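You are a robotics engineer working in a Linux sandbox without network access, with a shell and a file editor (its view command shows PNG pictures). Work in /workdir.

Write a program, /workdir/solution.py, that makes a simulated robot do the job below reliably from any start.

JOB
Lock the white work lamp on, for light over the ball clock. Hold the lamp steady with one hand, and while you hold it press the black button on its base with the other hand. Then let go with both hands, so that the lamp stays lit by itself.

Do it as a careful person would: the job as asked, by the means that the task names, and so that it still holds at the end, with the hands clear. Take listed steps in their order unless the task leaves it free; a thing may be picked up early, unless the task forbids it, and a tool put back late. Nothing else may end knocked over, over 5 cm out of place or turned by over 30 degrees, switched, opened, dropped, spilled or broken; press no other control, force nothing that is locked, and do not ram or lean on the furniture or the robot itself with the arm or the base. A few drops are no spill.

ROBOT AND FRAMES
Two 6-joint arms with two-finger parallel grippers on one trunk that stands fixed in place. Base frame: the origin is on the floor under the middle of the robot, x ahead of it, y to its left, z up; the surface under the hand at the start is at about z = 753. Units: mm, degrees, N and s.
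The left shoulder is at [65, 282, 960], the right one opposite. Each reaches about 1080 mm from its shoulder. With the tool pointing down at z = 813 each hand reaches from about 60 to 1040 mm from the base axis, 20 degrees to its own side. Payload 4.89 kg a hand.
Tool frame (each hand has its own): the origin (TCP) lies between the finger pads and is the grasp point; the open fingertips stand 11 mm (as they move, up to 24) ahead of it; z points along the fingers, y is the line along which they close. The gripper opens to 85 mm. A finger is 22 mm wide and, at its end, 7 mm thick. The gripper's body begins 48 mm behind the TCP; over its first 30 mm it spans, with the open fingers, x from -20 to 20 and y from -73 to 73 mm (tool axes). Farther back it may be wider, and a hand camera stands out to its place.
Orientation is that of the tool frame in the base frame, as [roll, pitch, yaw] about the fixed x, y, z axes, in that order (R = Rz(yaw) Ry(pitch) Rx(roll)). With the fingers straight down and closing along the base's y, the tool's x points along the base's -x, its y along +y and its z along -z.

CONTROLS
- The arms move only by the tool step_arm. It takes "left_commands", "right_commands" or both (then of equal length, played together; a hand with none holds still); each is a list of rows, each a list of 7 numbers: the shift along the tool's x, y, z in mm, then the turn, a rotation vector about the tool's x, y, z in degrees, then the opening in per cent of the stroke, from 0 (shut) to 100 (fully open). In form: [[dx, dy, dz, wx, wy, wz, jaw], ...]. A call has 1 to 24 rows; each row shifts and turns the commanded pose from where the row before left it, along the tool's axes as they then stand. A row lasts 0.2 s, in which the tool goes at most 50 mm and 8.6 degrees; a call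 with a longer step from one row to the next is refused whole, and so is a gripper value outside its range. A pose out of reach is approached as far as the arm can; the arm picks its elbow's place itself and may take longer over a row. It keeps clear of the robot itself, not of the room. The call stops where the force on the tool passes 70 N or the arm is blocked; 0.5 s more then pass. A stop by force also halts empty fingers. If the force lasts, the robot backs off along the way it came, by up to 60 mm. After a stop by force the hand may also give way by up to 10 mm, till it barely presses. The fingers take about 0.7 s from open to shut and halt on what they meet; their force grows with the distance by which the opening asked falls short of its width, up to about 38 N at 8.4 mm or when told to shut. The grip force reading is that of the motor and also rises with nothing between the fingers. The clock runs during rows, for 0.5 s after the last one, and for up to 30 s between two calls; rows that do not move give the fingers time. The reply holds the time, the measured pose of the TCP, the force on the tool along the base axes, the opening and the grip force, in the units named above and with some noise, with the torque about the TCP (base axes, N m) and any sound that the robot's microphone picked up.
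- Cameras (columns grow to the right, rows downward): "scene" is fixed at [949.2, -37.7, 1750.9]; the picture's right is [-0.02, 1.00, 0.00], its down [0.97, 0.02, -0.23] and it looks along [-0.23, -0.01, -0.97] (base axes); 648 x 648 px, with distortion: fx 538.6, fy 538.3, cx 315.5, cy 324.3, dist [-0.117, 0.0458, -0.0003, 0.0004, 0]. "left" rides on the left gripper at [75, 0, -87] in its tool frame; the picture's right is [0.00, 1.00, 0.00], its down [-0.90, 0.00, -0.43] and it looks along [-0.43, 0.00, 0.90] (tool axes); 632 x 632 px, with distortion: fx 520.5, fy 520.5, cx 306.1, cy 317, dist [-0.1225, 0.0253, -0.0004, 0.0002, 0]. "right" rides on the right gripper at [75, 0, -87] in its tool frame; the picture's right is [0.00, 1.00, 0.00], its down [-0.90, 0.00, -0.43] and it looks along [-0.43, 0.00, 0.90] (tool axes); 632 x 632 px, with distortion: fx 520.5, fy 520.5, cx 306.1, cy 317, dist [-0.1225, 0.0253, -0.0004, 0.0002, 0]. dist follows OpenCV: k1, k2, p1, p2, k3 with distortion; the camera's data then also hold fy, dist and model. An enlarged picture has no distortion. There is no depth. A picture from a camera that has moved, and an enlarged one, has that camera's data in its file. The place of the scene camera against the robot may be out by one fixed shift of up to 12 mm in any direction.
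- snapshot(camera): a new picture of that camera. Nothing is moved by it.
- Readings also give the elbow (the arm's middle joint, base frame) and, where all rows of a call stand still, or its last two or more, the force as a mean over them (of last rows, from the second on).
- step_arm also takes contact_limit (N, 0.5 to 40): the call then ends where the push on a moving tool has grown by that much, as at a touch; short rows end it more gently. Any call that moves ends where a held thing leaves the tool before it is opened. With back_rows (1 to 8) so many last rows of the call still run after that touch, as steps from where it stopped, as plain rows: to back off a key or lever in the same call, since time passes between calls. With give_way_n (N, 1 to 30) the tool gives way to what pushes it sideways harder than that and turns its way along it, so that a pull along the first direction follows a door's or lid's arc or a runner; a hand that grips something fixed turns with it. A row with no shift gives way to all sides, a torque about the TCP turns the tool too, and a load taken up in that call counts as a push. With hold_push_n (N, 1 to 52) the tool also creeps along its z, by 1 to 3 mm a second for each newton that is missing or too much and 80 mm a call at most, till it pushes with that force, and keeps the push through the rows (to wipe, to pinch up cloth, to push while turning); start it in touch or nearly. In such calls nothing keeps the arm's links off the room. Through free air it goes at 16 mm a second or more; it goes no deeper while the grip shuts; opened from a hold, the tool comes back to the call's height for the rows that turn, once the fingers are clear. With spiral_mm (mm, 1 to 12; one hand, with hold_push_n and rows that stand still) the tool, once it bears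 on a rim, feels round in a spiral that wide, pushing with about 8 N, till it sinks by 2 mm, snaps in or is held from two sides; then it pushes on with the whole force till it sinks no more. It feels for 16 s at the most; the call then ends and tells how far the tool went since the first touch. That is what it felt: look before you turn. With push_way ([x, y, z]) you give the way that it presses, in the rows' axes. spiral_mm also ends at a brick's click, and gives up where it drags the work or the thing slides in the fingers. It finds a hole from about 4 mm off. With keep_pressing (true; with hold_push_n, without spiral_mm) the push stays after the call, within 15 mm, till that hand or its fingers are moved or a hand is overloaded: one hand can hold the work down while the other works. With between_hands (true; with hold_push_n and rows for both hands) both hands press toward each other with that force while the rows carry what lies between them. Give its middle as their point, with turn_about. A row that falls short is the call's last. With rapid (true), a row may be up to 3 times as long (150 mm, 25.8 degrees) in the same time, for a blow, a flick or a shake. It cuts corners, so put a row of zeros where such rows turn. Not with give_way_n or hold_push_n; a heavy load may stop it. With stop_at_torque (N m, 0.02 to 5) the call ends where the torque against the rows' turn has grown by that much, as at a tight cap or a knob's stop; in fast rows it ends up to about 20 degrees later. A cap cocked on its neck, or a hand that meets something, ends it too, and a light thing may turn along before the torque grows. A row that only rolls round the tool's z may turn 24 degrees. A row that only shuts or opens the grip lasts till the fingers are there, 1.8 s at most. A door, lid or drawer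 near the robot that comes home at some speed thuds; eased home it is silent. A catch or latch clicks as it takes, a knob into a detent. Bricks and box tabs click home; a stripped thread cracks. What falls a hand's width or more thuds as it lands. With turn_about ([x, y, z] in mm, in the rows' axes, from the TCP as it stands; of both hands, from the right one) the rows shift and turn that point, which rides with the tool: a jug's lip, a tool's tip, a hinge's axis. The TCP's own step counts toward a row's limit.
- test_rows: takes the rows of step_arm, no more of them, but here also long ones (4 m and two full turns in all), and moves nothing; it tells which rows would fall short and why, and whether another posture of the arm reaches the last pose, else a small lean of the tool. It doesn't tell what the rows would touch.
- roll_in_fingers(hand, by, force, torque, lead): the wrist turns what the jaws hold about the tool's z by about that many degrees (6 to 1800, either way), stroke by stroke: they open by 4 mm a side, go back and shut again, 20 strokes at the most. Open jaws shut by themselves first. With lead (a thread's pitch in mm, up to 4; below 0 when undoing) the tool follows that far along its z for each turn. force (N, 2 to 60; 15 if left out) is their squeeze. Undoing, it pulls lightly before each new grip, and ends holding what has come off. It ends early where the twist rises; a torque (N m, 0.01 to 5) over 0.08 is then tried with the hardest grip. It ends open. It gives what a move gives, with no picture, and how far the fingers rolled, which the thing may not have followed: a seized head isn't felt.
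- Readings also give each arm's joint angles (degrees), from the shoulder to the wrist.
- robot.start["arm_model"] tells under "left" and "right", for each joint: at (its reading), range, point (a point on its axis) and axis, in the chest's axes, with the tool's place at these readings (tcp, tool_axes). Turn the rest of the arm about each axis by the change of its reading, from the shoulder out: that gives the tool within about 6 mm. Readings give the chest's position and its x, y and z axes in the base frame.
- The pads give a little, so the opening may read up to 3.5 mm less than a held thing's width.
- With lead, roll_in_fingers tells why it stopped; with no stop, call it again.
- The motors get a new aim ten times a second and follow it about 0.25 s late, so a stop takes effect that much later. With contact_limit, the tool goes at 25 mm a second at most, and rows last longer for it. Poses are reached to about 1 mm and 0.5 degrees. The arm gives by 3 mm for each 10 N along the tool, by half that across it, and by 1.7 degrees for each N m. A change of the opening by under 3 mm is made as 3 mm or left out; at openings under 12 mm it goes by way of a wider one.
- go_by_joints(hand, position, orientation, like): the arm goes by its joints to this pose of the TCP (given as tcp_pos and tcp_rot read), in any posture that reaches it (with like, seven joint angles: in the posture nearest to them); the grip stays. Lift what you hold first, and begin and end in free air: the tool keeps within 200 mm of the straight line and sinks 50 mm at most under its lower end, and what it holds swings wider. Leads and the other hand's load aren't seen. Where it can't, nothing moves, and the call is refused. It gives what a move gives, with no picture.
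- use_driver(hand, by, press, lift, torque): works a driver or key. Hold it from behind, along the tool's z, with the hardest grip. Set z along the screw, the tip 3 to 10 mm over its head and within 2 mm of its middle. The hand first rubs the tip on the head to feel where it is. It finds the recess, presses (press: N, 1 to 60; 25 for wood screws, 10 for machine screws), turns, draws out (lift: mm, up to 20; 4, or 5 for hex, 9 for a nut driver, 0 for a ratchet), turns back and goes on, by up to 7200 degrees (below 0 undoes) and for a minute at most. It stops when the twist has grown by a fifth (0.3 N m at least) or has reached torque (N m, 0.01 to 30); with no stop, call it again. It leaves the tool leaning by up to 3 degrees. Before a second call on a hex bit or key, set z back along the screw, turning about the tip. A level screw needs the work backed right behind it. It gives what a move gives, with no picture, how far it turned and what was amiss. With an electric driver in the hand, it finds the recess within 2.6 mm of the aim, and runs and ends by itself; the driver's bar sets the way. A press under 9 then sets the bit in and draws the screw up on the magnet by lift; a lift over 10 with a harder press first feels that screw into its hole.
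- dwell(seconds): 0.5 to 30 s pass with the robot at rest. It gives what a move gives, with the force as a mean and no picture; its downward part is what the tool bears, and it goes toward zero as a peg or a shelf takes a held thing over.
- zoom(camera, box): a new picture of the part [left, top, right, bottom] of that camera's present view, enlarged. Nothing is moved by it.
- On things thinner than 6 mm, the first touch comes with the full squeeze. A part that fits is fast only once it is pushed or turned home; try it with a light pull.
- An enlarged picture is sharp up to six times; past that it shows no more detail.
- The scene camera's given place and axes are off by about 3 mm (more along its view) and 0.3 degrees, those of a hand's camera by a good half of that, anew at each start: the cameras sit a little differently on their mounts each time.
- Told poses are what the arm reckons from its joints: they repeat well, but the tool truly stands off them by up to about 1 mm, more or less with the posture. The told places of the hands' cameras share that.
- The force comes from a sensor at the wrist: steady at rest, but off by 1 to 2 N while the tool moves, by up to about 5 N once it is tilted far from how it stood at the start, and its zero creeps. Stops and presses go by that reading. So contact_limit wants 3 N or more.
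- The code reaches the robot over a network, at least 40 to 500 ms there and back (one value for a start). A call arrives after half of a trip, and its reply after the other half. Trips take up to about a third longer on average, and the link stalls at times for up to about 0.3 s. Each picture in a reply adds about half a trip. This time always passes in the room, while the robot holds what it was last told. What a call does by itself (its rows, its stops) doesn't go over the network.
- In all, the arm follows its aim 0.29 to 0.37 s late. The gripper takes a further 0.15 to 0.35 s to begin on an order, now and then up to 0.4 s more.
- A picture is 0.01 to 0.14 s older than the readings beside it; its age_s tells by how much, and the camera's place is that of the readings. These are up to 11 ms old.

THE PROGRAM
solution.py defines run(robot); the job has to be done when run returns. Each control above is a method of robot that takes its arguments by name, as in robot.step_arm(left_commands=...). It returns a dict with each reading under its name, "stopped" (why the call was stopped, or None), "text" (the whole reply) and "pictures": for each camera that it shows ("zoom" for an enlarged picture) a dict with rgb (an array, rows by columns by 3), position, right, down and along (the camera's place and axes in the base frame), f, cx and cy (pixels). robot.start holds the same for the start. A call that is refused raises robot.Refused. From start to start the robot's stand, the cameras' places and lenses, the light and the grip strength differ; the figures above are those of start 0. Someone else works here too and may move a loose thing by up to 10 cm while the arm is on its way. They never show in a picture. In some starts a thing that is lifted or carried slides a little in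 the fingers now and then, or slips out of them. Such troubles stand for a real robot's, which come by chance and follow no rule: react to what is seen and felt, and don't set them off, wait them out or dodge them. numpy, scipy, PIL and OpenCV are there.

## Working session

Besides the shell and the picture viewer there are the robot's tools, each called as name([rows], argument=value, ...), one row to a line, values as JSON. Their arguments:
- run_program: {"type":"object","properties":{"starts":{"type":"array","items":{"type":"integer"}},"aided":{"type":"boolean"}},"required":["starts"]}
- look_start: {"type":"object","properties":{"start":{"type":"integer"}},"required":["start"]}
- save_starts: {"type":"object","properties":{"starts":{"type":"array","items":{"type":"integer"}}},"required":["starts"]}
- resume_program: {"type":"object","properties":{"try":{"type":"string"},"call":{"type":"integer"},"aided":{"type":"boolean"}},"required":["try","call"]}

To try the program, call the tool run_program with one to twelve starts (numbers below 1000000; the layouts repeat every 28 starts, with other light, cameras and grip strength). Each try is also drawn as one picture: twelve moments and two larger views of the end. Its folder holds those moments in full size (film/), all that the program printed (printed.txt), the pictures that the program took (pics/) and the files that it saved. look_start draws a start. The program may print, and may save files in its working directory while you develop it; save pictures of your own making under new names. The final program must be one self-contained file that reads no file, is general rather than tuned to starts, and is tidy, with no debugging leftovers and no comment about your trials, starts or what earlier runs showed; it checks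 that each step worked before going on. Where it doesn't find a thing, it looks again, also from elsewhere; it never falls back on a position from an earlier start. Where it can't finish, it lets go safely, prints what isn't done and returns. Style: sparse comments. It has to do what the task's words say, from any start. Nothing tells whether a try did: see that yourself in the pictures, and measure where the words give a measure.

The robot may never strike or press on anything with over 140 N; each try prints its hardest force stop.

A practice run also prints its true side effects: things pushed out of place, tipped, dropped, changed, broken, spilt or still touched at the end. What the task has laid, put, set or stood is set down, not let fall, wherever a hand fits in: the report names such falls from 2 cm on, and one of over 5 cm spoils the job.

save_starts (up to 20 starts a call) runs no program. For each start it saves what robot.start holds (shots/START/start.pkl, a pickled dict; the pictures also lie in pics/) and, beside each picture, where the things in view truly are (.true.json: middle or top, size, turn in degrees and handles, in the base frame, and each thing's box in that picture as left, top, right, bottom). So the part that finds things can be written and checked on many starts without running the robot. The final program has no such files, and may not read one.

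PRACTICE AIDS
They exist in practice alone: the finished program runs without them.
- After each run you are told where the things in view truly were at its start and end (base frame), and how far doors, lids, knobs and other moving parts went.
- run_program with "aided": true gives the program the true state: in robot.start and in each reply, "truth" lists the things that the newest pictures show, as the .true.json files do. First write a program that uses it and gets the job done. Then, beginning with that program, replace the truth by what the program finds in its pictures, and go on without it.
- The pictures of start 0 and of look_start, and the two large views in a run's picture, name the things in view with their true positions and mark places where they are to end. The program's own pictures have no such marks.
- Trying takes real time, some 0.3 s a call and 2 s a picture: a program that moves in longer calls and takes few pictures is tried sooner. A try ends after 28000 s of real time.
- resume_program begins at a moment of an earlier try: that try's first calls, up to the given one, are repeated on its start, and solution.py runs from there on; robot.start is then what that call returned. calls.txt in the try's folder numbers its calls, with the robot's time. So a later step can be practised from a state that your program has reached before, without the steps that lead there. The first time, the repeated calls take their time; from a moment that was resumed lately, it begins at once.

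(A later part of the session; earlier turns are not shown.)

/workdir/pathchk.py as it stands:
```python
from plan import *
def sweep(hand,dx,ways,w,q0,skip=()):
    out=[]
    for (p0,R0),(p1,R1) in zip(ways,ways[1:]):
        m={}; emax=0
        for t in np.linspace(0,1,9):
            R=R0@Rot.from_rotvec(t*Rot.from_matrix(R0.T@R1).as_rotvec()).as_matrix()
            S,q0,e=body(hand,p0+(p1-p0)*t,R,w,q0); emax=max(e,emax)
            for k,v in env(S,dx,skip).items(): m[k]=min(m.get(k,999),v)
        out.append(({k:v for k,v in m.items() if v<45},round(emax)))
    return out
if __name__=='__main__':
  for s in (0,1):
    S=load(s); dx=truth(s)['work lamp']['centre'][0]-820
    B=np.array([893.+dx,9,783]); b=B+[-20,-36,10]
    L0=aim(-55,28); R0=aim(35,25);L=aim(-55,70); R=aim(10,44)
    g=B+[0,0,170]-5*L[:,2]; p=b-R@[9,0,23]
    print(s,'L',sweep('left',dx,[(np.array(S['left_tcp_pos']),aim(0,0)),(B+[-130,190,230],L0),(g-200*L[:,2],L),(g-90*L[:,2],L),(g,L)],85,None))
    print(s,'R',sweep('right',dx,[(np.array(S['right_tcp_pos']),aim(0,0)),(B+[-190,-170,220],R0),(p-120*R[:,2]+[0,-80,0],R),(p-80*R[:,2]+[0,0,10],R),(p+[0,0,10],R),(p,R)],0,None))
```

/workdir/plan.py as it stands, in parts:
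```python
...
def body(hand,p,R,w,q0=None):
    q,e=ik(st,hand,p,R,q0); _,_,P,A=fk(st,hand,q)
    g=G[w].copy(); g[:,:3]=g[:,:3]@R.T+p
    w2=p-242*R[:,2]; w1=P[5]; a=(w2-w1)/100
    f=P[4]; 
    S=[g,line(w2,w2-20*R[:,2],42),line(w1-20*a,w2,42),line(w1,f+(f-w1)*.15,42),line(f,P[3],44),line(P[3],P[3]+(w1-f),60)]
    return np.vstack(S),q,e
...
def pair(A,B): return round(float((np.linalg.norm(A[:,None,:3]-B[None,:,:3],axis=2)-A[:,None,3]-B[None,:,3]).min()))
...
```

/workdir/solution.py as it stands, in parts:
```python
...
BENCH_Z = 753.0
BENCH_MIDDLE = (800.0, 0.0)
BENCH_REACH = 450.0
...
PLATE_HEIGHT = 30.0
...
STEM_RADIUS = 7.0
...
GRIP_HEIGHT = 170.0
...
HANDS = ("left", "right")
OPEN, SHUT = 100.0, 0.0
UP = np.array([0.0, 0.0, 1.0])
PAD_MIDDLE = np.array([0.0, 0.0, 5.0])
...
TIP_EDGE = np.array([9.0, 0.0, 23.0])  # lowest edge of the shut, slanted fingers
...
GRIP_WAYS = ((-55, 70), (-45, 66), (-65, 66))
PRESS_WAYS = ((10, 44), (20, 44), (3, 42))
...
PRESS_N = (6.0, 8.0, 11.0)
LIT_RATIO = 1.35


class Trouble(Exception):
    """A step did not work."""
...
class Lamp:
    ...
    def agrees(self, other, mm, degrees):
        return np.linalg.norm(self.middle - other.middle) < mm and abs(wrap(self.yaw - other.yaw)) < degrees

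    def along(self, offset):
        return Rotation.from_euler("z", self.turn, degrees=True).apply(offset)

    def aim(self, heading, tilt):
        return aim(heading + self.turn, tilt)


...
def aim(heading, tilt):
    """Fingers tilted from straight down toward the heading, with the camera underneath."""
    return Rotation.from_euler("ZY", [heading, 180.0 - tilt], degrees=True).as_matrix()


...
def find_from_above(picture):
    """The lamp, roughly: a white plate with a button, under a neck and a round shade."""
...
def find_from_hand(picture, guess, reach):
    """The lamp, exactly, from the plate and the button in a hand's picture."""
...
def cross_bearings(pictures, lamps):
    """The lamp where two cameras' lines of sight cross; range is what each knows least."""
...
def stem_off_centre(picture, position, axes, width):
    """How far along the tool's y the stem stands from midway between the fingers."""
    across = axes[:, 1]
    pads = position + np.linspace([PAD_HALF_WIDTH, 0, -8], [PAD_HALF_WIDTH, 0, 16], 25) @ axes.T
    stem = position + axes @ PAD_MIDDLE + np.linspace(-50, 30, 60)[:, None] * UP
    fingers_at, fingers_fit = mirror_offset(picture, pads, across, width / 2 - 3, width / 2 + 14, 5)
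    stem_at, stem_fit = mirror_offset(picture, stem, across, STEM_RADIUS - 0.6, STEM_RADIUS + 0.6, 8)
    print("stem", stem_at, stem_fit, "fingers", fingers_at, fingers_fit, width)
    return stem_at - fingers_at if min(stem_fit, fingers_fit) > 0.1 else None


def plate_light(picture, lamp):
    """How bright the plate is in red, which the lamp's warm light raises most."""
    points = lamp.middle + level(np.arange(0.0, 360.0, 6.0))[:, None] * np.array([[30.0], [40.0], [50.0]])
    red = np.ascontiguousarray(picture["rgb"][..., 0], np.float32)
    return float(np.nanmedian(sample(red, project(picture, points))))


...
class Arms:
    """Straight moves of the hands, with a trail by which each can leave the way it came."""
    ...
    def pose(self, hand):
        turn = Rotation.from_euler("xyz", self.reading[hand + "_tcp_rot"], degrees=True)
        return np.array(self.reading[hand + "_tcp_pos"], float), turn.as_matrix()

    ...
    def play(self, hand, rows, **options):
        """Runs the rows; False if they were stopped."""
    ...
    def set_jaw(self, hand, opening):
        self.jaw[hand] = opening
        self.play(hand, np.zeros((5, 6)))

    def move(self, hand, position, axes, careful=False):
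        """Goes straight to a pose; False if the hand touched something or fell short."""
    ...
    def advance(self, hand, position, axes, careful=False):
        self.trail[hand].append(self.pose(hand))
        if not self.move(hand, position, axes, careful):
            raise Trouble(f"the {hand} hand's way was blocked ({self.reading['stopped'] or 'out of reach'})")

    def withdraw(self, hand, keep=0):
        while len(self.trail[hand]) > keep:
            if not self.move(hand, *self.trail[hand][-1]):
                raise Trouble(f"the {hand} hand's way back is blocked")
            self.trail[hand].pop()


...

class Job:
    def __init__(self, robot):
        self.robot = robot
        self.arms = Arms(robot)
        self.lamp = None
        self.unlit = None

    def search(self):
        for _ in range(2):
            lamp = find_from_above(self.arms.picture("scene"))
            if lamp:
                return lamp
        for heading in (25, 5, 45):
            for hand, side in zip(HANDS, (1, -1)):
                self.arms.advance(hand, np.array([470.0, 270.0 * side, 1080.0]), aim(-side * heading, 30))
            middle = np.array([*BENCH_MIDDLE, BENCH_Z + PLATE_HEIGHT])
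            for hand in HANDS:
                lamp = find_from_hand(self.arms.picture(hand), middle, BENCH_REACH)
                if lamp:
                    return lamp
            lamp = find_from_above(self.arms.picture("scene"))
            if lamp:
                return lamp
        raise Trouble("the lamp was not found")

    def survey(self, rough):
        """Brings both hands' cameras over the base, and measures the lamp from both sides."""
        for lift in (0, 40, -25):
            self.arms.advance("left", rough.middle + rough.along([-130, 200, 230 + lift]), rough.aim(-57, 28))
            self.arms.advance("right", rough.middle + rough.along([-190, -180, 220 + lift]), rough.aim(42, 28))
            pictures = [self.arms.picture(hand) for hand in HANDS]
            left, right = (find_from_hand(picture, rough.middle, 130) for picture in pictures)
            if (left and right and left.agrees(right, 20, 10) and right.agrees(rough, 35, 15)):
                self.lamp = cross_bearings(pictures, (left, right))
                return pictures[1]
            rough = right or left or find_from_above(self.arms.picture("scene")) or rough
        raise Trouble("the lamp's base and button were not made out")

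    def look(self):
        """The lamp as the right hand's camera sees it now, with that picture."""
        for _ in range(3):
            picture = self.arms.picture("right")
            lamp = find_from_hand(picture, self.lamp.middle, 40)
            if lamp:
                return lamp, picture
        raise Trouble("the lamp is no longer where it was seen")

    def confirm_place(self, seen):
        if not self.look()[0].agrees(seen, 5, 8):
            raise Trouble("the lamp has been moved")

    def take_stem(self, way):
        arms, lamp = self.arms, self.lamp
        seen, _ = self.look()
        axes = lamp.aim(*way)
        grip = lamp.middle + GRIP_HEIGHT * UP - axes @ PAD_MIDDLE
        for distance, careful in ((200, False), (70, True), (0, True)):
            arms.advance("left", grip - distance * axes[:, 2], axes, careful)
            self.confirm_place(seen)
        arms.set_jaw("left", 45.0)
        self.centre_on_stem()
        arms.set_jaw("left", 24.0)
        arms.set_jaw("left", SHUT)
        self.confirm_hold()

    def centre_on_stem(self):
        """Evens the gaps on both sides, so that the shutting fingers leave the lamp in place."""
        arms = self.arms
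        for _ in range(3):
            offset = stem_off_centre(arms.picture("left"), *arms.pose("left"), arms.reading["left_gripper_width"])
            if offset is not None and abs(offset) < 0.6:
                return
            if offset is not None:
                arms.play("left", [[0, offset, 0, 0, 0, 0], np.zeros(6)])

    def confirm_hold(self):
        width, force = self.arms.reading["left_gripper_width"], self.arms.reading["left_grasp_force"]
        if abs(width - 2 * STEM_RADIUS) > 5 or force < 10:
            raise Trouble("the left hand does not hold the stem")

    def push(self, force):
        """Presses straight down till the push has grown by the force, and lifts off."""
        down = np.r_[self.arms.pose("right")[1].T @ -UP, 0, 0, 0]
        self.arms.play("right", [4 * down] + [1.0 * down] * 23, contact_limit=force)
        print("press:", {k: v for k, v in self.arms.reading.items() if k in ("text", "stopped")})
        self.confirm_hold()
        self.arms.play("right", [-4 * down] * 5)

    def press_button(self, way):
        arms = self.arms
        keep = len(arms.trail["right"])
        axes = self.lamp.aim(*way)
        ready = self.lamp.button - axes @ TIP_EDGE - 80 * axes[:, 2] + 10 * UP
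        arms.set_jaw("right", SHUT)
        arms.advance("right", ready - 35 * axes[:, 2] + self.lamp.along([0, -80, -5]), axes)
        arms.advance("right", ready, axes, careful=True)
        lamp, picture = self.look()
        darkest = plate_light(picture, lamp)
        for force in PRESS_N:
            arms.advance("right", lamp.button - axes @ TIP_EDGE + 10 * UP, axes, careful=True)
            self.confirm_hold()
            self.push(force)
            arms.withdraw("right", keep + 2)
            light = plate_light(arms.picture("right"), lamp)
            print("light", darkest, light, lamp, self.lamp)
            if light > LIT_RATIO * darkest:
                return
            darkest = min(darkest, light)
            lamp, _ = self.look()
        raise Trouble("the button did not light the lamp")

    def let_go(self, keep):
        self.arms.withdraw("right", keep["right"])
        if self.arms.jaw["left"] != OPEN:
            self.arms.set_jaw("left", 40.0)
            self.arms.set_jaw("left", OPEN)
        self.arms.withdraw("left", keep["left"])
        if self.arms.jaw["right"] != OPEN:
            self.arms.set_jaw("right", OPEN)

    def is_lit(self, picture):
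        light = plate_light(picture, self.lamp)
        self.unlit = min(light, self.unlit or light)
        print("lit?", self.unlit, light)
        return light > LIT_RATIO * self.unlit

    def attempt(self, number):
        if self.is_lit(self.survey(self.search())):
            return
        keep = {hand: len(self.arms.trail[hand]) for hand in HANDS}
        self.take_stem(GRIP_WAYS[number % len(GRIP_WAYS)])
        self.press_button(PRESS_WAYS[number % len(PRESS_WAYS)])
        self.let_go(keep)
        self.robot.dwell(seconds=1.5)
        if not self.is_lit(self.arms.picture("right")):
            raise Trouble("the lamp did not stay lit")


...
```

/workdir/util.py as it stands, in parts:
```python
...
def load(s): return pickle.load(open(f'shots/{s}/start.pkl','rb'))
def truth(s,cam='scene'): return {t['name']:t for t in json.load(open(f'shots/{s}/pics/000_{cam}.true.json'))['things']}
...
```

```bash
cd /workdir; python - <<'E'
s=open('solution.py').read()
s=s.replace('''    print("stem", stem_at, stem_fit, "fingers", fingers_at, fingers_fit, width)\n''','')
s=s.replace("LIT_RATIO = 1.35\n","LIT_RISE = 55.0\nATTEMPTS = 4\n")
a=s.index('class Job:')
s=s[:a]+'''class Job:
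    def __init__(self, robot):
        self.robot = robot
        self.arms = Arms(robot)
        self.lamp = None

    def search(self):
        """The lamp's rough place, from above or else from the hands drawn back."""
        arms = self.arms
        for _ in range(2):
            if lamp := find_from_above(arms.picture("scene")):
                return lamp
        middle = np.array([*BENCH_MIDDLE, BENCH_Z + PLATE_HEIGHT])
        for heading in (25, 5, 45):
            for hand, side in zip(HANDS, (1, -1)):
                arms.advance(hand, np.array([470.0, 270.0 * side, 1080.0]), aim(-side * heading, 30))
            if lamp := find_from_above(arms.picture("scene")):
                return lamp
            left, right = (find_from_hand(arms.picture(hand), middle, BENCH_REACH) for hand in HANDS)
            if left and right and left.agrees(right, 30, 15):
                return right
        raise Trouble("the lamp was not found")

    def survey(self, rough):
        """Brings both hands' cameras near the base and measures the lamp from two sides."""
        arms = self.arms
        for lift in (0, 40, -25):
            arms.advance("left", rough.middle + rough.along([-130, 200, 230 + lift]), rough.aim(-57, 28))
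            arms.advance("right", rough.middle + rough.along([-190, -180, 220 + lift]), rough.aim(42, 28))
            pictures = [arms.picture(hand) for hand in HANDS]
            left, right = (find_from_hand(picture, rough.middle, 130) for picture in pictures)
            if left and right and left.agrees(right, 25, 10):
                lamp = cross_bearings(pictures, (left, right))
                if lamp.agrees(rough, 35, 15):
                    return lamp, right
                rough = lamp
            else:
                rough = find_from_above(arms.picture("scene")) or rough
        raise Trouble("the lamp's base and button were not made out")

    def look(self):
        """The lamp as the right hand's camera sees it now, and the light on its plate."""
        for _ in range(3):
            picture = self.arms.picture("right")
            lamp = find_from_hand(picture, self.lamp.middle, 40)
            if lamp and lamp.agrees(self.lamp, 20, 12):
                return lamp, plate_light(picture, lamp)
        raise Trouble("the lamp is no longer where it was seen")

    def take_stem(self, way, seen):
        """Grips the stem with the left hand, while the right one watches that the lamp stays put."""
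        arms = self.arms
        axes = self.lamp.aim(*way)
        grip = self.lamp.middle + GRIP_HEIGHT * UP - axes @ PAD_MIDDLE
        for distance, careful in ((200, False), (70, True), (0, True)):
            arms.advance("left", grip - distance * axes[:, 2], axes, careful)
            if not self.look()[0].agrees(seen, 6, 8):
                raise Trouble("the lamp has been moved")
        arms.set_jaw("left", 45.0)
        self.centre_on_stem()
        arms.set_jaw("left", 24.0)
        arms.set_jaw("left", SHUT)
        self.confirm_hold()

    def centre_on_stem(self):
        """Evens the gaps on both sides, so that the shutting fingers leave the lamp in place."""
        arms = self.arms
        for _ in range(2):
            width = arms.reading["left_gripper_width"]
            offset = stem_off_centre(arms.picture("left"), *arms.pose("left"), width)
            if offset is None:
                continue
            if abs(offset) < 1.0:
                return
            arms.play("left", [[0, offset, 0, 0, 0, 0], np.zeros(6)])

    def confirm_hold(self):
        reading = self.arms.reading
        if abs(reading["left_gripper_width"] - 2 * STEM_RADIUS) > 5 or reading["left_grasp_force"] < 5:
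            raise Trouble("the left hand does not hold the stem")

    def push(self, force):
        """Presses straight down till the touch, a little further to the button's stop, and lifts off."""
        down = np.r_[self.arms.pose("right")[1].T @ -UP, 0, 0, 0]
        self.confirm_hold()
        self.arms.play("right", [4 * down] + [down] * 21 + [2 * down, 0 * down],
                       contact_limit=force, back_rows=2)
        self.confirm_hold()
        self.arms.play("right", [-4 * down] * 5)

    def press_button(self, way):
        """Presses till the light is seen to come on; gives the plate's unlit brightness."""
        arms = self.arms
        axes = self.lamp.aim(*way)
        above = 10 * UP - axes @ TIP_EDGE
        ready = self.lamp.button + above - 80 * axes[:, 2]
        arms.set_jaw("right", SHUT)
        arms.advance("right", ready - 35 * axes[:, 2] + self.lamp.along([0, -80, -5]), axes)
        arms.advance("right", ready, axes, careful=True)
        keep = len(arms.trail["right"])
        lamp, before = self.look()
        for force in PRESS_N:
            arms.advance("right", lamp.button + above, axes, careful=True)
            self.push(force)
            arms.withdraw("right", keep)
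            lamp, after = self.look()
            if after > before + LIT_RISE:
                return before
            before = after
        raise Trouble("the button did not light the lamp")

    def let_go(self, keep=(0, 0)):
        """Takes the pressing hand away, then the holding one; False if either cannot leave."""
        arms = self.arms
        right_clear = arms.withdraw("right", keep[1])
        if arms.jaw["left"] != OPEN:
            arms.set_jaw("left", 45.0)
            arms.set_jaw("left", OPEN)
        left_clear = arms.withdraw("left", keep[0])
        if right_clear and arms.jaw["right"] != OPEN:
            arms.set_jaw("right", OPEN)
        return left_clear and right_clear

    def attempt(self, number):
        self.lamp, seen = self.survey(self.search())
        keep = [len(self.arms.trail[hand]) for hand in HANDS]
        self.take_stem(GRIP_WAYS[number % len(GRIP_WAYS)], seen)
        unlit = self.press_button(PRESS_WAYS[number % len(PRESS_WAYS)])
        if not self.let_go(keep):
            raise Trouble("a hand could not leave the lamp")
        self.robot.dwell(seconds=1.5)
        if self.look()[1] < unlit + LIT_RISE:
            raise Trouble("the lamp did not stay lit")


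def run(robot):
    job = Job(robot)
    lit = False
    for number in range(ATTEMPTS):
        try:
            job.attempt(number)
            lit = True
        except (Trouble, robot.Refused) as trouble:
            print(f"Attempt {number + 1}: {trouble}.")
        finally:
            clear = job.let_go()
        if lit or not clear:
            break
    print("The lamp stays lit by itself." if lit else "Not done: the lamp is not known to be locked on.")
    print("Both hands are clear." if clear else "Not done: a hand has let go but could not get clear.")
'''
s=s.replace('''        while len(self.trail[hand]) > keep:
            if not self.move(hand, *self.trail[hand][-1]):
                raise Trouble(f"the {hand} hand's way back is blocked")
            self.trail[hand].pop()
''','''        """Goes back along the trail till so many poses are left of it; False if it is blocked."""
        while len(self.trail[hand]) > keep:
            if not self.move(hand, *self.trail[hand][-1]):
                return False
            self.trail[hand].pop()
        return True
''')
s=s.replace('''            arms.withdraw("right", keep)
            lamp, after''','''            if not arms.withdraw("right", keep):
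                raise Trouble("the right hand could not leave the button")
            lamp, after''')
open('solution.py','w').write(s)
E
cat > pathchk2.py <<'E'
from pathchk import *
import solution as So
worst={}
def acc(tag,res):
    for i,(m,e) in enumerate(res):
        for k,v in m.items(): worst[(tag,i,k)]=min(worst.get((tag,i,k),999),v)
        if e>1: print('unreachable',tag,i,e)
for s in range(40):
    S=load(s); dx=truth(s)['work lamp']['centre'][0]-820; B=np.array([893.+dx,9,783])
    acc('Lstart',sweep('left',dx,[(np.array(S['left_tcp_pos']),aim(0,0)),(B+[-130,200,230],aim(-57,28))],85,None))
    acc('Rstart',sweep('right',dx,[(np.array(S['right_tcp_pos']),aim(0,0)),(B+[-190,-180,220],aim(42,28))],85,None))
for dx in (0,100):
    B=np.array([893.+dx,9,783]); b=B+[-20,-36,10]
    for lift in (40,-25):
        acc('Llift',sweep('left',dx,[(B+[-130,200,230],aim(-57,28)),(B+[-130,200,230+lift],aim(-57,28))],85,None))
        acc('Rlift',sweep('right',dx,[(B+[-190,-180,220],aim(42,28)),(B+[-190,-180,220+lift],aim(42,28))],85,None))
    for gw,pw in zip(So.GRIP_WAYS,So.PRESS_WAYS):
        L=aim(*gw);R=aim(*pw); g=B+[0,0,170]-5*L[:,2]; p=b-R@[9,0,23]; ready=p+[0,0,10]-80*R[:,2]
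        acc('L%s'%(gw,),sweep('left',dx,[(B+[-130,200,230],aim(-57,28)),(g-200*L[:,2],L),(g-70*L[:,2],L),(g,L)],85,None))
        acc('R%s'%(pw,),sweep('right',dx,[(B+[-190,-180,220],aim(42,28)),(ready-35*R[:,2]+[0,-80,-5],R),(ready,R),(p+[0,0,10],R),(p-[0,0,2],R)],0,None))
        SL=body('left',g,L,14)[0]; print(dx,gw,pw,'hand-hand',[pair(SL,body('right',x,R,0)[0]) for x in (ready,p+[0,0,10],p)])
out={}
for (t,i,k),v in worst.items(): out.setdefault((t,i),{})[k]=v
for k,v in out.items(): print(k,v)
E
python pathchk2.py
```

```text
0 (-55, 70) (10, 44) hand-hand [45, 39, 44]
0 (-45, 66) (20, 44) hand-hand [48, 41, 46]
0 (-65, 66) (3, 42) hand-hand [43, 31, 37]
100 (-55, 70) (10, 44) hand-hand [45, 39, 44]
100 (-45, 66) (20, 44) hand-hand [48, 41, 46]
100 (-65, 66) (3, 42) hand-hand [43, 31, 37]
('Rstart', 0) {'wall': 13}
('L(-55, 70)', 2) {'stem': 35}
('R(10, 44)', 1) {'plug': 42, 'shade': 27}
('R(10, 44)', 2) {'strip': 26, 'plug': 22, 'wires': 28, 'cord': 24, 'stem': 19, 'collar': 10, 'shade': 25}
('R(10, 44)', 3) {'strip': 26, 'plug': 18, 'wires': 18, 'cord': 20, 'stem': 19, 'collar': 9, 'shade': 33}
('L(-45, 66)', 1) {'shade': 42}
('L(-45, 66)', 2) {'stem': 35}
('R(20, 44)', 1) {'plug': 36}
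('R(20, 44)', 2) {'strip': 18, 'plug': 10, 'wires': 36, 'cord': 30, 'stem': 19, 'collar': 11, 'shade': 44}
('R(20, 44)', 3) {'strip': 18, 'plug': 8, 'wires': 28, 'cord': 24, 'stem': 19, 'collar': 10}
('L(-65, 66)', 1) {'cab': 26}
('L(-65, 66)', 2) {'stem': 35}
('R(3, 42)', 1) {'shade': 6}
('R(3, 42)', 2) {'strip': 30, 'plug': 29, 'wires': 25, 'cord': 14, 'stem': 19, 'collar': 10, 'shade': 4}
('R(3, 42)', 3) {'strip': 30, 'plug': 25, 'ctrl': 42, 'wires': 15, 'cord': 10, 'stem': 19, 'collar': 9, 'shade': 20}
```

```bash
cd /workdir && cat -n solution.py
```

```text
     1	"""Lock the work lamp on: the left hand holds its stem while the right presses its button."""
     2	from dataclasses import dataclass
     3	
     4	import cv2
     5	import numpy as np
     6	from scipy.ndimage import maximum_filter1d, uniform_filter1d
     7	from scipy.optimize import least_squares
     8	from scipy.spatial.transform import Rotation
     9	
    10	BENCH_Z = 753.0
    11	BENCH_MIDDLE = (800.0, 0.0)
    12	BENCH_REACH = 450.0
    13	
    14	# The lamp's shape (mm, degrees), about the middle of the white plate that tops its base.
    15	# At yaw 0 the shade hangs toward the robot.
    16	PLATE_HEIGHT = 30.0
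    17	PLATE_RADIUS = 57.5
    18	PLATE_THICKNESS = 2.5
    19	BUTTON_OFFSET = 41.2
    20	BUTTON_BEARING = -119.0
    21	BUTTON_RADIUS = 5.5
    22	BUTTON_HEIGHT = 10.0
    23	SHADE_OFFSET = 161.0
    24	SHADE_HEIGHT = 300.0
    25	SHADE_RADIUS = 50.0
    26	STEM_RADIUS = 7.0
    27	NECK = ((3, 275), (43, 340), (78, 364), (130, 363))  # out from the stem, up from the plate
    28	GRIP_HEIGHT = 170.0
    29	
    30	YAWS = np.arange(-180.0, 180.0, 0.5)
    31	RIM_POINTS = 120
    32	
    33	HANDS = ("left", "right")
    34	OPEN, SHUT = 100.0, 0.0
    35	UP = np.array([0.0, 0.0, 1.0])
    36	PAD_MIDDLE = np.array([0.0, 0.0, 5.0])
    37	PAD_HALF_WIDTH = 11.0
    38	TIP_EDGE = np.array([9.0, 0.0, 23.0])  # lowest edge of the shut, slanted fingers
    39	
    40	# Heading and tilt of each hand's way in; a further one is tried where one is blocked.
    41	GRIP_WAYS = ((-55, 70), (-45, 66), (-65, 66))
    42	PRESS_WAYS = ((10, 44), (20, 44), (3, 42))
    43	TOUCH_N = 6.0
    44	PRESS_N = (6.0, 8.0, 11.0)
    45	LIT_RISE = 55.0
    46	ATTEMPTS = 4
    47	
    48	
    49	class Trouble(Exception):
    50	    """A step did not work."""
    51	
    52	
    53	@dataclass
    54	class Lamp:
    55	    middle: np.ndarray
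    56	    yaw: float
    57	
    58	    @property
    59	    def turn(self):
    60	        """The turn of the hands' ways: square to the bench while the shade leaves room."""
    61	        return self.yaw - np.clip(self.yaw, -6.0, 6.0)
    62	
    63	    @property
    64	    def button(self):
    65	        return self.middle + BUTTON_OFFSET * level(self.yaw + BUTTON_BEARING) + BUTTON_HEIGHT * UP
    66	
    67	    def agrees(self, other, mm, degrees):
    68	        return np.linalg.norm(self.middle - other.middle) < mm and abs(wrap(self.yaw - other.yaw)) < degrees
    69	
    70	    def along(self, offset):
    71	        return Rotation.from_euler("z", self.turn, degrees=True).apply(offset)
    72	
    73	    def aim(self, heading, tilt):
    74	        return aim(heading + self.turn, tilt)
    75	
    76	
    77	def level(degrees):
    78	    angle = np.radians(degrees)
    79	    return np.stack([np.cos(angle), np.sin(angle), np.zeros_like(angle)], axis=-1)
    80	
    81	
    82	def wrap(degrees):
    83	    return (degrees + 180.0) % 360.0 - 180.0
    84	
    85	
    86	def aim(heading, tilt):
    87	    """Fingers tilted from straight down toward the heading, with the camera underneath."""
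    88	    return Rotation.from_euler("ZY", [heading, 180.0 - tilt], degrees=True).as_matrix()
    89	
    90	
    91	# ---------------------------------------------------------------- seeing
    92	
    93	def project(picture, points):
    94	    """Pixels of points in the base frame; far off the picture for those out of view."""
    95	    rays = points - np.asarray(picture["position"])
    96	    depth = np.maximum(rays @ np.asarray(picture["along"]), 1e-3)
    97	    x = rays @ np.asarray(picture["right"]) / depth
    98	    y = rays @ np.asarray(picture["down"]) / depth
    99	    k1, k2, p1, p2, k3 = picture.get("dist", np.zeros(5))
   100	    r2 = np.minimum(x * x + y * y, 2.0)
   101	    gain = 1 + r2 * (k1 + r2 * (k2 + r2 * k3))
   102	    u = x * gain + 2 * p1 * x * y + p2 * (r2 + 2 * x * x)
   103	    v = y * gain + p1 * (r2 + 2 * y * y) + 2 * p2 * x * y
   104	    pixels = np.stack([picture["cx"] + picture["f"] * u,
   105	                       picture["cy"] + picture.get("fy", picture["f"]) * v], axis=-1)
   106	    return np.clip(pixels, -1e4, 1e4).astype(np.float32)
   107	
   108	
   109	def log_grey(picture):
   110	    grey = np.asarray(picture["rgb"], np.float32).mean(axis=2)
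   111	    return np.log(cv2.GaussianBlur(grey, (0, 0), 0.8) + 12.0)
   112	
   113	
   114	def sample(image, pixels):
   115	    return cv2.remap(image, pixels, None, cv2.INTER_LINEAR,
   116	                     borderMode=cv2.BORDER_CONSTANT, borderValue=float("nan"))
   117	
   118	
   119	class TopView:
   120	    """A picture's edges, laid out on a level square about a point."""
   121	    CELL = 2.0
   122	
   123	    def __init__(self, picture, middle, reach):
   124	        steps = np.arange(-reach, reach + 1, self.CELL)
   125	        self.points = middle + np.stack([*np.meshgrid(steps, steps), np.zeros((steps.size,) * 2)], -1)
   126	        grey = sample(log_grey(picture), project(picture, self.points))
   127	        self.slope = [np.nan_to_num(cv2.Sobel(grey, cv2.CV_32F, *axis) / 8) for axis in ((1, 0), (0, 1))]
   128	
   129	    def ring_mean(self, field, radius, weight):
   130	        half = int(radius / self.CELL) + 3
   131	        x, y = np.meshgrid(*[np.arange(-half, half + 1)] * 2)
   132	        ring = np.exp(-(np.hypot(x, y) - radius / self.CELL) ** 2 / 1.2)
   133	        return cv2.filter2D(field, -1, ring * weight(np.arctan2(y, x)) / ring.sum(),
   134	                            borderType=cv2.BORDER_CONSTANT)
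   135	
   136	    def light_discs(self, radius):
   137	        """How well a light disc with a dark border fits at each cell, up to 1."""
   138	        x, y = self.slope
   139	        size = np.hypot(x, y) + 0.06
   140	        return -self.ring_mean(x / size, radius, np.cos) - self.ring_mean(y / size, radius, np.sin)
   141	
   142	    def circles(self, radius):
   143	        """How well a round outline of either contrast fits at each cell, up to 1."""
   144	        x, y = self.slope
   145	        size = x * x + y * y + 0.02 ** 2
   146	        return (self.ring_mean((x * x - y * y) / size, radius, lambda a: np.cos(2 * a))
   147	                + self.ring_mean(2 * x * y / size, radius, lambda a: np.sin(2 * a)))
   148	
   149	
   150	def peaks(score, count):
   151	    rows, columns = np.nonzero(score == cv2.dilate(score, np.ones((15, 15), np.uint8)))
   152	    best = np.argsort(-score[rows, columns])[:count]
   153	    return list(zip(rows[best], columns[best]))
   154	
   155	
   156	def rim_points(picture, middle, reach):
   157	    """Where the plate's outline lies in a picture, and how far each point is below its top."""
   158	    outward = level(np.arange(RIM_POINTS) * 360.0 / RIM_POINTS)
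   159	    toward = np.asarray(picture["position"]) - middle
   160	    below = np.where(outward @ toward > PLATE_RADIUS, PLATE_THICKNESS, 0.0)
   161	    radii = PLATE_RADIUS + np.arange(-reach - 1, reach + 1.01, 0.25)
   162	    points = middle + outward[:, None] * radii[None, :, None] - below[:, None, None] * UP
   163	    grey = sample(log_grey(picture), project(picture, points))
   164	    drop = np.nan_to_num(grey[:, :-8] - grey[:, 8:])
   165	    clear = drop.max(axis=1) > 0.12
   166	    return points[np.arange(RIM_POINTS), drop.argmax(axis=1) + 4][clear], below[clear]
   167	
   168	
   169	def fit_plate(picture, guess):
   170	    """The plate's middle, and the share of its outline that the picture bears out."""
   171	    eye = np.asarray(picture["position"])
   172	
   173	    def misses(trial, points, below):
   174	        hits = eye + (points - eye) * ((trial[2] - below - eye[2]) / (points[:, 2] - eye[2]))[:, None]
   175	        return np.r_[(trial[2] - guess[2]) / 5, np.linalg.norm((hits - trial)[:, :2], axis=1) - PLATE_RADIUS]
   176	
   177	    middle = guess
   178	    for reach in (7.0, 4.0, 3.0):
   179	        rim = rim_points(picture, middle, reach)
   180	        middle = least_squares(misses, middle, args=rim, loss="cauchy").x
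   181	    return middle, np.sum(abs(misses(middle, *rim)[1:]) < 1.5) / RIM_POINTS
   182	
   183	
   184	def button_fit(picture, middle):
   185	    """For each of YAWS, how much darker than its surround the button's place is."""
   186	    body = middle + BUTTON_OFFSET * level(YAWS + BUTTON_BEARING) + BUTTON_HEIGHT / 2 * UP
   187	    view = body - np.asarray(picture["position"])
   188	    view /= np.linalg.norm(view, axis=1, keepdims=True)
   189	    side = np.cross(view, UP)
   190	    slant = np.linalg.norm(side, axis=1, keepdims=True) + 1e-9
   191	    side /= slant
   192	    wide = BUTTON_RADIUS * side
   193	    tall = (BUTTON_RADIUS * abs(view[:, 2:]) + BUTTON_HEIGHT / 2 * slant) * np.cross(side, view)
   194	    spokes = level(np.arange(0.0, 360.0, 15.0))
   195	    outline = spokes[None, :, :1] * wide[:, None] + spokes[None, :, 1:2] * tall[:, None]
   196	    grey = log_grey(picture)
   197	    inner, outer = (sample(grey, project(picture, body[:, None] + k * outline)) for k in (0.7, 1.3))
   198	    weakest = np.sort(np.nan_to_num(outer - inner), axis=1)[:, :18].mean(axis=1)
   199	    return uniform_filter1d(weakest, 9, mode="wrap")
   200	
   201	
   202	def head_fit(picture, middle):
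   203	    """For each of YAWS, how well the outlines of the shade and the neck are borne out."""
   204	    view = TopView(picture, middle + SHADE_HEIGHT * UP, SHADE_OFFSET + SHADE_RADIUS + 20)
   205	    shades = cv2.dilate(view.circles(SHADE_RADIUS), np.ones((5, 5), np.uint8))
   206	    back = -level(YAWS)
   207	    columns, rows = np.rint(len(shades) // 2 + back[:, :2] * SHADE_OFFSET / view.CELL).astype(int).T
   208	    knots = np.array(NECK)
   209	    out, up = np.concatenate([np.linspace(a, b, 10) for a, b in zip(knots, knots[1:])]).T
   210	    neck = middle + back[:, None] * out[:, None] + up[:, None] * UP
   211	    side = np.cross(np.gradient(neck, axis=1), neck - np.asarray(picture["position"]))
   212	    side /= np.linalg.norm(side, axis=2, keepdims=True) + 1e-9
   213	    grey = log_grey(picture)
   214	    across = [sample(grey, project(picture, neck + (k * STEM_RADIUS + d) * side))
   215	              for k in (-1, 1) for d in (-2, 2)]
   216	    edges = np.nan_to_num(np.tanh(abs(np.array([across[0] - across[1], across[2] - across[3]])) / 0.2))
   217	    return shades[rows, columns] + maximum_filter1d(edges.min(axis=0).mean(axis=1), 7, mode="wrap")
   218	
   219	
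   220	def find_from_above(picture):
   221	    """The lamp, roughly: a white plate with a button, under a neck and a round shade."""
   222	    view = TopView(picture, np.array([*BENCH_MIDDLE, BENCH_Z + PLATE_HEIGHT]), BENCH_REACH)
   223	    plates = view.light_discs(PLATE_RADIUS)
   224	    best, lamp = 1.6, None
   225	    for cell in peaks(plates, 4):
   226	        middle = view.points[cell]
   227	        fits = plates[cell] + head_fit(picture, middle) + button_fit(picture, middle)
   228	        if plates[cell] > 0.3 and fits.max() > best:
   229	            best, lamp = fits.max(), Lamp(middle, YAWS[fits.argmax()])
   230	    return lamp
   231	
   232	
   233	def find_from_hand(picture, guess, reach):
   234	    """The lamp, exactly, from the plate and the button in a hand's picture."""
   235	    view = TopView(picture, guess, reach + PLATE_RADIUS + 10)
   236	    for cell in peaks(cv2.GaussianBlur(view.light_discs(PLATE_RADIUS), (0, 0), 1.0), 3):
   237	        middle, share = fit_plate(picture, view.points[cell])
   238	        if share > 0.45 and abs(middle[2] - guess[2]) < 15:
   239	            fits = button_fit(picture, middle)
   240	            if fits.max() > 0.12:
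   241	                return Lamp(middle, YAWS[fits.argmax()])
   242	    return None
   243	
   244	
   245	def cross_bearings(pictures, lamps):
   246	    """The lamp where two cameras' lines of sight cross; range is what each knows least."""
   247	    eyes = np.array([picture["position"] for picture in pictures], float)
   248	    rays = np.array([lamp.middle for lamp in lamps]) - eyes
   249	    lengths = np.linalg.solve(np.c_[rays[0, :2], -rays[1, :2]], (eyes[1] - eyes[0])[:2])
   250	    yaw = lamps[0].yaw + wrap(lamps[1].yaw - lamps[0].yaw) / 2
   251	    return Lamp((eyes + rays * lengths[:, None]).mean(axis=0), yaw)
   252	
   253	
   254	def mirror_offset(picture, line, across, inner, outer, reach):
   255	    """How far across from a line a mirror pair of edges is centred, and how clear it is."""
   256	    step = 0.1
   257	    span = round((outer + reach) / step)
   258	    offsets = np.arange(-span - 5, span + 6) * step
   259	    grey = sample(log_grey(picture), project(picture, line[:, None] + offsets[:, None] * across))
   260	    edges = np.nan_to_num(np.tanh(abs(grey[:, 10:] - grey[:, :-10]) / 0.3))
   261	    shifts = np.arange(-round(reach / step), round(reach / step) + 1)
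   262	    halves = np.arange(round(inner / step), round(outer / step) + 1)
   263	    fits = np.array([np.sqrt(edges[:, span + k - halves] * edges[:, span + k + halves]).mean() for k in shifts])
   264	    return shifts[fits.argmax()] * step, fits.max()
   265	
   266	
   267	def stem_off_centre(picture, position, axes, width):
   268	    """How far along the tool's y the stem stands from midway between the fingers."""
   269	    across = axes[:, 1]
   270	    pads = position + np.linspace([PAD_HALF_WIDTH, 0, -8], [PAD_HALF_WIDTH, 0, 16], 25) @ axes.T
   271	    stem = position + axes @ PAD_MIDDLE + np.linspace(-50, 30, 60)[:, None] * UP
   272	    fingers_at, fingers_fit = mirror_offset(picture, pads, across, width / 2 - 3, width / 2 + 14, 5)
   273	    stem_at, stem_fit = mirror_offset(picture, stem, across, STEM_RADIUS - 0.6, STEM_RADIUS + 0.6, 8)
   274	    return stem_at - fingers_at if min(stem_fit, fingers_fit) > 0.1 else None
   275	
   276	
   277	def plate_light(picture, lamp):
   278	    """How bright the plate is in red, which the lamp's warm light raises most."""
   279	    points = lamp.middle + level(np.arange(0.0, 360.0, 6.0))[:, None] * np.array([[30.0], [40.0], [50.0]])
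   280	    red = np.ascontiguousarray(picture["rgb"][..., 0], np.float32)
   281	    return float(np.nanmedian(sample(red, project(picture, points))))
   282	
   283	
   284	# ---------------------------------------------------------------- moving
   285	
   286	class Arms:
   287	    """Straight moves of the hands, with a trail by which each can leave the way it came."""
   288	
   289	    def __init__(self, robot):
   290	        self.robot = robot
   291	        self.reading = robot.start
   292	        self.jaw = dict.fromkeys(HANDS, OPEN)
   293	        self.trail = {hand: [] for hand in HANDS}
   294	
   295	    def pose(self, hand):
   296	        turn = Rotation.from_euler("xyz", self.reading[hand + "_tcp_rot"], degrees=True)
   297	        return np.array(self.reading[hand + "_tcp_pos"], float), turn.as_matrix()
   298	
   299	    def picture(self, camera):
   300	        return self.robot.snapshot(camera=camera)["pictures"][camera]
   301	
   302	    def play(self, hand, rows, **options):
   303	        """Runs the rows; False if they were stopped."""
   304	        rows = [[*map(float, row), self.jaw[hand]] for row in rows]
   305	        for first in range(0, len(rows), 24):
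   306	            self.reading = self.robot.step_arm(**{hand + "_commands": rows[first:first + 24]}, **options)
   307	            if self.reading["stopped"]:
   308	                return False
   309	        return True
   310	
   311	    def set_jaw(self, hand, opening):
   312	        self.jaw[hand] = opening
   313	        self.play(hand, np.zeros((5, 6)))
   314	
   315	    def move(self, hand, position, axes, careful=False):
   316	        """Goes straight to a pose; False if the hand touched something or fell short."""
   317	        for _ in range(2):
   318	            start, start_axes = self.pose(hand)
   319	            shift = position - start
   320	            turn = Rotation.from_matrix(start_axes.T @ axes).as_rotvec(degrees=True)
   321	            if np.linalg.norm(shift) < 1.2 and np.linalg.norm(turn) < 1.0:
   322	                return True
   323	            count = int(max(np.linalg.norm(shift) / (10 if careful else 25), np.linalg.norm(turn) / 5)) + 1
   324	            rows = [np.r_[Rotation.from_rotvec(-turn * i / count, degrees=True).apply(start_axes.T @ shift),
   325	                          turn] / count for i in range(count)]
   326	            if not self.play(hand, rows, **({"contact_limit": TOUCH_N} if careful else {})):
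   327	                return False
   328	        return np.linalg.norm(position - self.pose(hand)[0]) < 3.0
   329	
   330	    def advance(self, hand, position, axes, careful=False):
   331	        self.trail[hand].append(self.pose(hand))
   332	        if not self.move(hand, position, axes, careful):
   333	            raise Trouble(f"the {hand} hand's way was blocked ({self.reading['stopped'] or 'out of reach'})")
   334	
   335	    def withdraw(self, hand, keep=0):
   336	        """Goes back along the trail till so many poses are left of it; False if it is blocked."""
   337	        while len(self.trail[hand]) > keep:
   338	            if not self.move(hand, *self.trail[hand][-1]):
   339	                return False
   340	            self.trail[hand].pop()
   341	        return True
   342	
   343	
   344	# ---------------------------------------------------------------- the job
   345	
   346	class Job:
   347	    def __init__(self, robot):
   348	        self.robot = robot
   349	        self.arms = Arms(robot)
   350	        self.lamp = None
   351	
   352	    def search(self):
   353	        """The lamp's rough place, from above or else from the hands drawn back."""
   354	        arms = self.arms
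   355	        for _ in range(2):
   356	            if lamp := find_from_above(arms.picture("scene")):
   357	                return lamp
   358	        middle = np.array([*BENCH_MIDDLE, BENCH_Z + PLATE_HEIGHT])
   359	        for heading in (25, 5, 45):
   360	            for hand, side in zip(HANDS, (1, -1)):
   361	                arms.advance(hand, np.array([470.0, 270.0 * side, 1080.0]), aim(-side * heading, 30))
   362	            if lamp := find_from_above(arms.picture("scene")):
   363	                return lamp
   364	            left, right = (find_from_hand(arms.picture(hand), middle, BENCH_REACH) for hand in HANDS)
   365	            if left and right and left.agrees(right, 30, 15):
   366	                return right
   367	        raise Trouble("the lamp was not found")
   368	
   369	    def survey(self, rough):
   370	        """Brings both hands' cameras near the base and measures the lamp from two sides."""
   371	        arms = self.arms
   372	        for lift in (0, 40, -25):
   373	            arms.advance("left", rough.middle + rough.along([-130, 200, 230 + lift]), rough.aim(-57, 28))
   374	            arms.advance("right", rough.middle + rough.along([-190, -180, 220 + lift]), rough.aim(42, 28))
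   375	            pictures = [arms.picture(hand) for hand in HANDS]
   376	            left, right = (find_from_hand(picture, rough.middle, 130) for picture in pictures)
   377	            if left and right and left.agrees(right, 25, 10):
   378	                lamp = cross_bearings(pictures, (left, right))
   379	                if lamp.agrees(rough, 35, 15):
   380	                    return lamp, right
   381	                rough = lamp
   382	            else:
   383	                rough = find_from_above(arms.picture("scene")) or rough
   384	        raise Trouble("the lamp's base and button were not made out")
   385	
   386	    def look(self):
   387	        """The lamp as the right hand's camera sees it now, and the light on its plate."""
   388	        for _ in range(3):
   389	            picture = self.arms.picture("right")
   390	            lamp = find_from_hand(picture, self.lamp.middle, 40)
   391	            if lamp and lamp.agrees(self.lamp, 20, 12):
   392	                return lamp, plate_light(picture, lamp)
   393	        raise Trouble("the lamp is no longer where it was seen")
   394	
   395	    def take_stem(self, way, seen):
   396	        """Grips the stem with the left hand, while the right one watches that the lamp stays put."""
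   397	        arms = self.arms
   398	        axes = self.lamp.aim(*way)
   399	        grip = self.lamp.middle + GRIP_HEIGHT * UP - axes @ PAD_MIDDLE
   400	        for distance, careful in ((200, False), (70, True), (0, True)):
   401	            arms.advance("left", grip - distance * axes[:, 2], axes, careful)
   402	            if not self.look()[0].agrees(seen, 6, 8):
   403	                raise Trouble("the lamp has been moved")
   404	        arms.set_jaw("left", 45.0)
   405	        self.centre_on_stem()
   406	        arms.set_jaw("left", 24.0)
   407	        arms.set_jaw("left", SHUT)
   408	        self.confirm_hold()
   409	
   410	    def centre_on_stem(self):
   411	        """Evens the gaps on both sides, so that the shutting fingers leave the lamp in place."""
   412	        arms = self.arms
   413	        for _ in range(2):
   414	            width = arms.reading["left_gripper_width"]
   415	            offset = stem_off_centre(arms.picture("left"), *arms.pose("left"), width)
   416	            if offset is None:
   417	                continue
   418	            if abs(offset) < 1.0:
   419	                return
   420	            arms.play("left", [[0, offset, 0, 0, 0, 0], np.zeros(6)])
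   421	
   422	    def confirm_hold(self):
   423	        reading = self.arms.reading
   424	        if abs(reading["left_gripper_width"] - 2 * STEM_RADIUS) > 5 or reading["left_grasp_force"] < 5:
   425	            raise Trouble("the left hand does not hold the stem")
   426	
   427	    def push(self, force):
   428	        """Presses straight down till the touch, a little further to the button's stop, and lifts off."""
   429	        down = np.r_[self.arms.pose("right")[1].T @ -UP, 0, 0, 0]
   430	        self.confirm_hold()
   431	        self.arms.play("right", [4 * down] + [down] * 21 + [2 * down, 0 * down],
   432	                       contact_limit=force, back_rows=2)
   433	        self.confirm_hold()
   434	        self.arms.play("right", [-4 * down] * 5)
   435	
   436	    def press_button(self, way):
   437	        """Presses till the light is seen to come on; gives the plate's unlit brightness."""
   438	        arms = self.arms
   439	        axes = self.lamp.aim(*way)
   440	        above = 10 * UP - axes @ TIP_EDGE
   441	        ready = self.lamp.button + above - 80 * axes[:, 2]
   442	        arms.set_jaw("right", SHUT)
   443	        arms.advance("right", ready - 35 * axes[:, 2] + self.lamp.along([0, -80, -5]), axes)
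   444	        arms.advance("right", ready, axes, careful=True)
   445	        keep = len(arms.trail["right"])
   446	        lamp, before = self.look()
   447	        for force in PRESS_N:
   448	            arms.advance("right", lamp.button + above, axes, careful=True)
   449	            self.push(force)
   450	            if not arms.withdraw("right", keep):
   451	                raise Trouble("the right hand could not leave the button")
   452	            lamp, after = self.look()
   453	            if after > before + LIT_RISE:
   454	                return before
   455	            before = after
   456	        raise Trouble("the button did not light the lamp")
   457	
   458	    def let_go(self, keep=(0, 0)):
   459	        """Takes the pressing hand away, then the holding one; False if either cannot leave."""
   460	        arms = self.arms
   461	        right_clear = arms.withdraw("right", keep[1])
   462	        if arms.jaw["left"] != OPEN:
   463	            arms.set_jaw("left", 45.0)
   464	            arms.set_jaw("left", OPEN)
   465	        left_clear = arms.withdraw("left", keep[0])
   466	        if right_clear and arms.jaw["right"] != OPEN:
   467	            arms.set_jaw("right", OPEN)
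   468	        return left_clear and right_clear
   469	
   470	    def attempt(self, number):
   471	        self.lamp, seen = self.survey(self.search())
   472	        keep = [len(self.arms.trail[hand]) for hand in HANDS]
   473	        self.take_stem(GRIP_WAYS[number % len(GRIP_WAYS)], seen)
   474	        unlit = self.press_button(PRESS_WAYS[number % len(PRESS_WAYS)])
   475	        if not self.let_go(keep):
   476	            raise Trouble("a hand could not leave the lamp")
   477	        self.robot.dwell(seconds=1.5)
   478	        if self.look()[1] < unlit + LIT_RISE:
   479	            raise Trouble("the lamp did not stay lit")
   480	
   481	
   482	def run(robot):
   483	    job = Job(robot)
   484	    lit = False
   485	    for number in range(ATTEMPTS):
   486	        try:
   487	            job.attempt(number)
   488	            lit = True
   489	        except (Trouble, robot.Refused) as trouble:
   490	            print(f"Attempt {number + 1}: {trouble}.")
   491	        finally:
   492	            clear = job.let_go()
   493	        if lit or not clear:
   494	            break
   495	    print("The lamp stays lit by itself." if lit else "Not done: the lamp is not known to be locked on.")
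   496	    print("Both hands are clear." if clear else "Not done: a hand has let go but could not get clear.")
```

```bash
cd /workdir && ls && ls runs && cat pathchk2.py
```

```text
explore1.py
explore2.py
kin.py
mont.py
pathchk.py
pathchk2.py
pics
plan.py
runs
sheet.py
shots
solution.py
start0
summ.py
tscene.py
util.py
v
003_start0
004_start1
005_start0
005_start17
005_start19
005_start20
006_start0
006_start19
006_start30
from pathchk import *
import solution as So
worst={}
def acc(tag,res):
    for i,(m,e) in enumerate(res):
        for k,v in m.items(): worst[(tag,i,k)]=min(worst.get((tag,i,k),999),v)
        if e>1: print('unreachable',tag,i,e)
for s in range(40):
    S=load(s); dx=truth(s)['work lamp']['centre'][0]-820; B=np.array([893.+dx,9,783])
    acc('Lstart',sweep('left',dx,[(np.array(S['left_tcp_pos']),aim(0,0)),(B+[-130,200,230],aim(-57,28))],85,None))
    acc('Rstart',sweep('right',dx,[(np.array(S['right_tcp_pos']),aim(0,0)),(B+[-190,-180,220],aim(42,28))],85,None))
for dx in (0,100):
    B=np.array([893.+dx,9,783]); b=B+[-20,-36,10]
    for lift in (40,-25):
        acc('Llift',sweep('left',dx,[(B+[-130,200,230],aim(-57,28)),(B+[-130,200,230+lift],aim(-57,28))],85,None))
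        acc('Rlift',sweep('right',dx,[(B+[-190,-180,220],aim(42,28)),(B+[-190,-180,220+lift],aim(42,28))],85,None))
    for gw,pw in zip(So.GRIP_WAYS,So.PRESS_WAYS):
        L=aim(*gw);R=aim(*pw); g=B+[0,0,170]-5*L[:,2]; p=b-R@[9,0,23]; ready=p+[0,0,10]-80*R[:,2]
        acc('L%s'%(gw,),sweep('left',dx,[(B+[-130,200,230],aim(-57,28)),(g-200*L[:,2],L),(g-70*L[:,2],L),(g,L)],85,None))
        acc('R%s'%(pw,),sweep('right',dx,[(B+[-190,-180,220],aim(42,28)),(ready-35*R[:,2]+[0,-80,-5],R),(ready,R),(p+[0,0,10],R),(p-[0,0,2],R)],0,None))
        SL=body('left',g,L,14)[0]; print(dx,gw,pw,'hand-hand',[pair(SL,body('right',x,R,0)[0]) for x in (ready,p+[0,0,10],p)])
out={}
for (t,i,k),v in worst.items(): out.setdefault((t,i),{})[k]=v
for k,v in out.items(): print(k,v)
```

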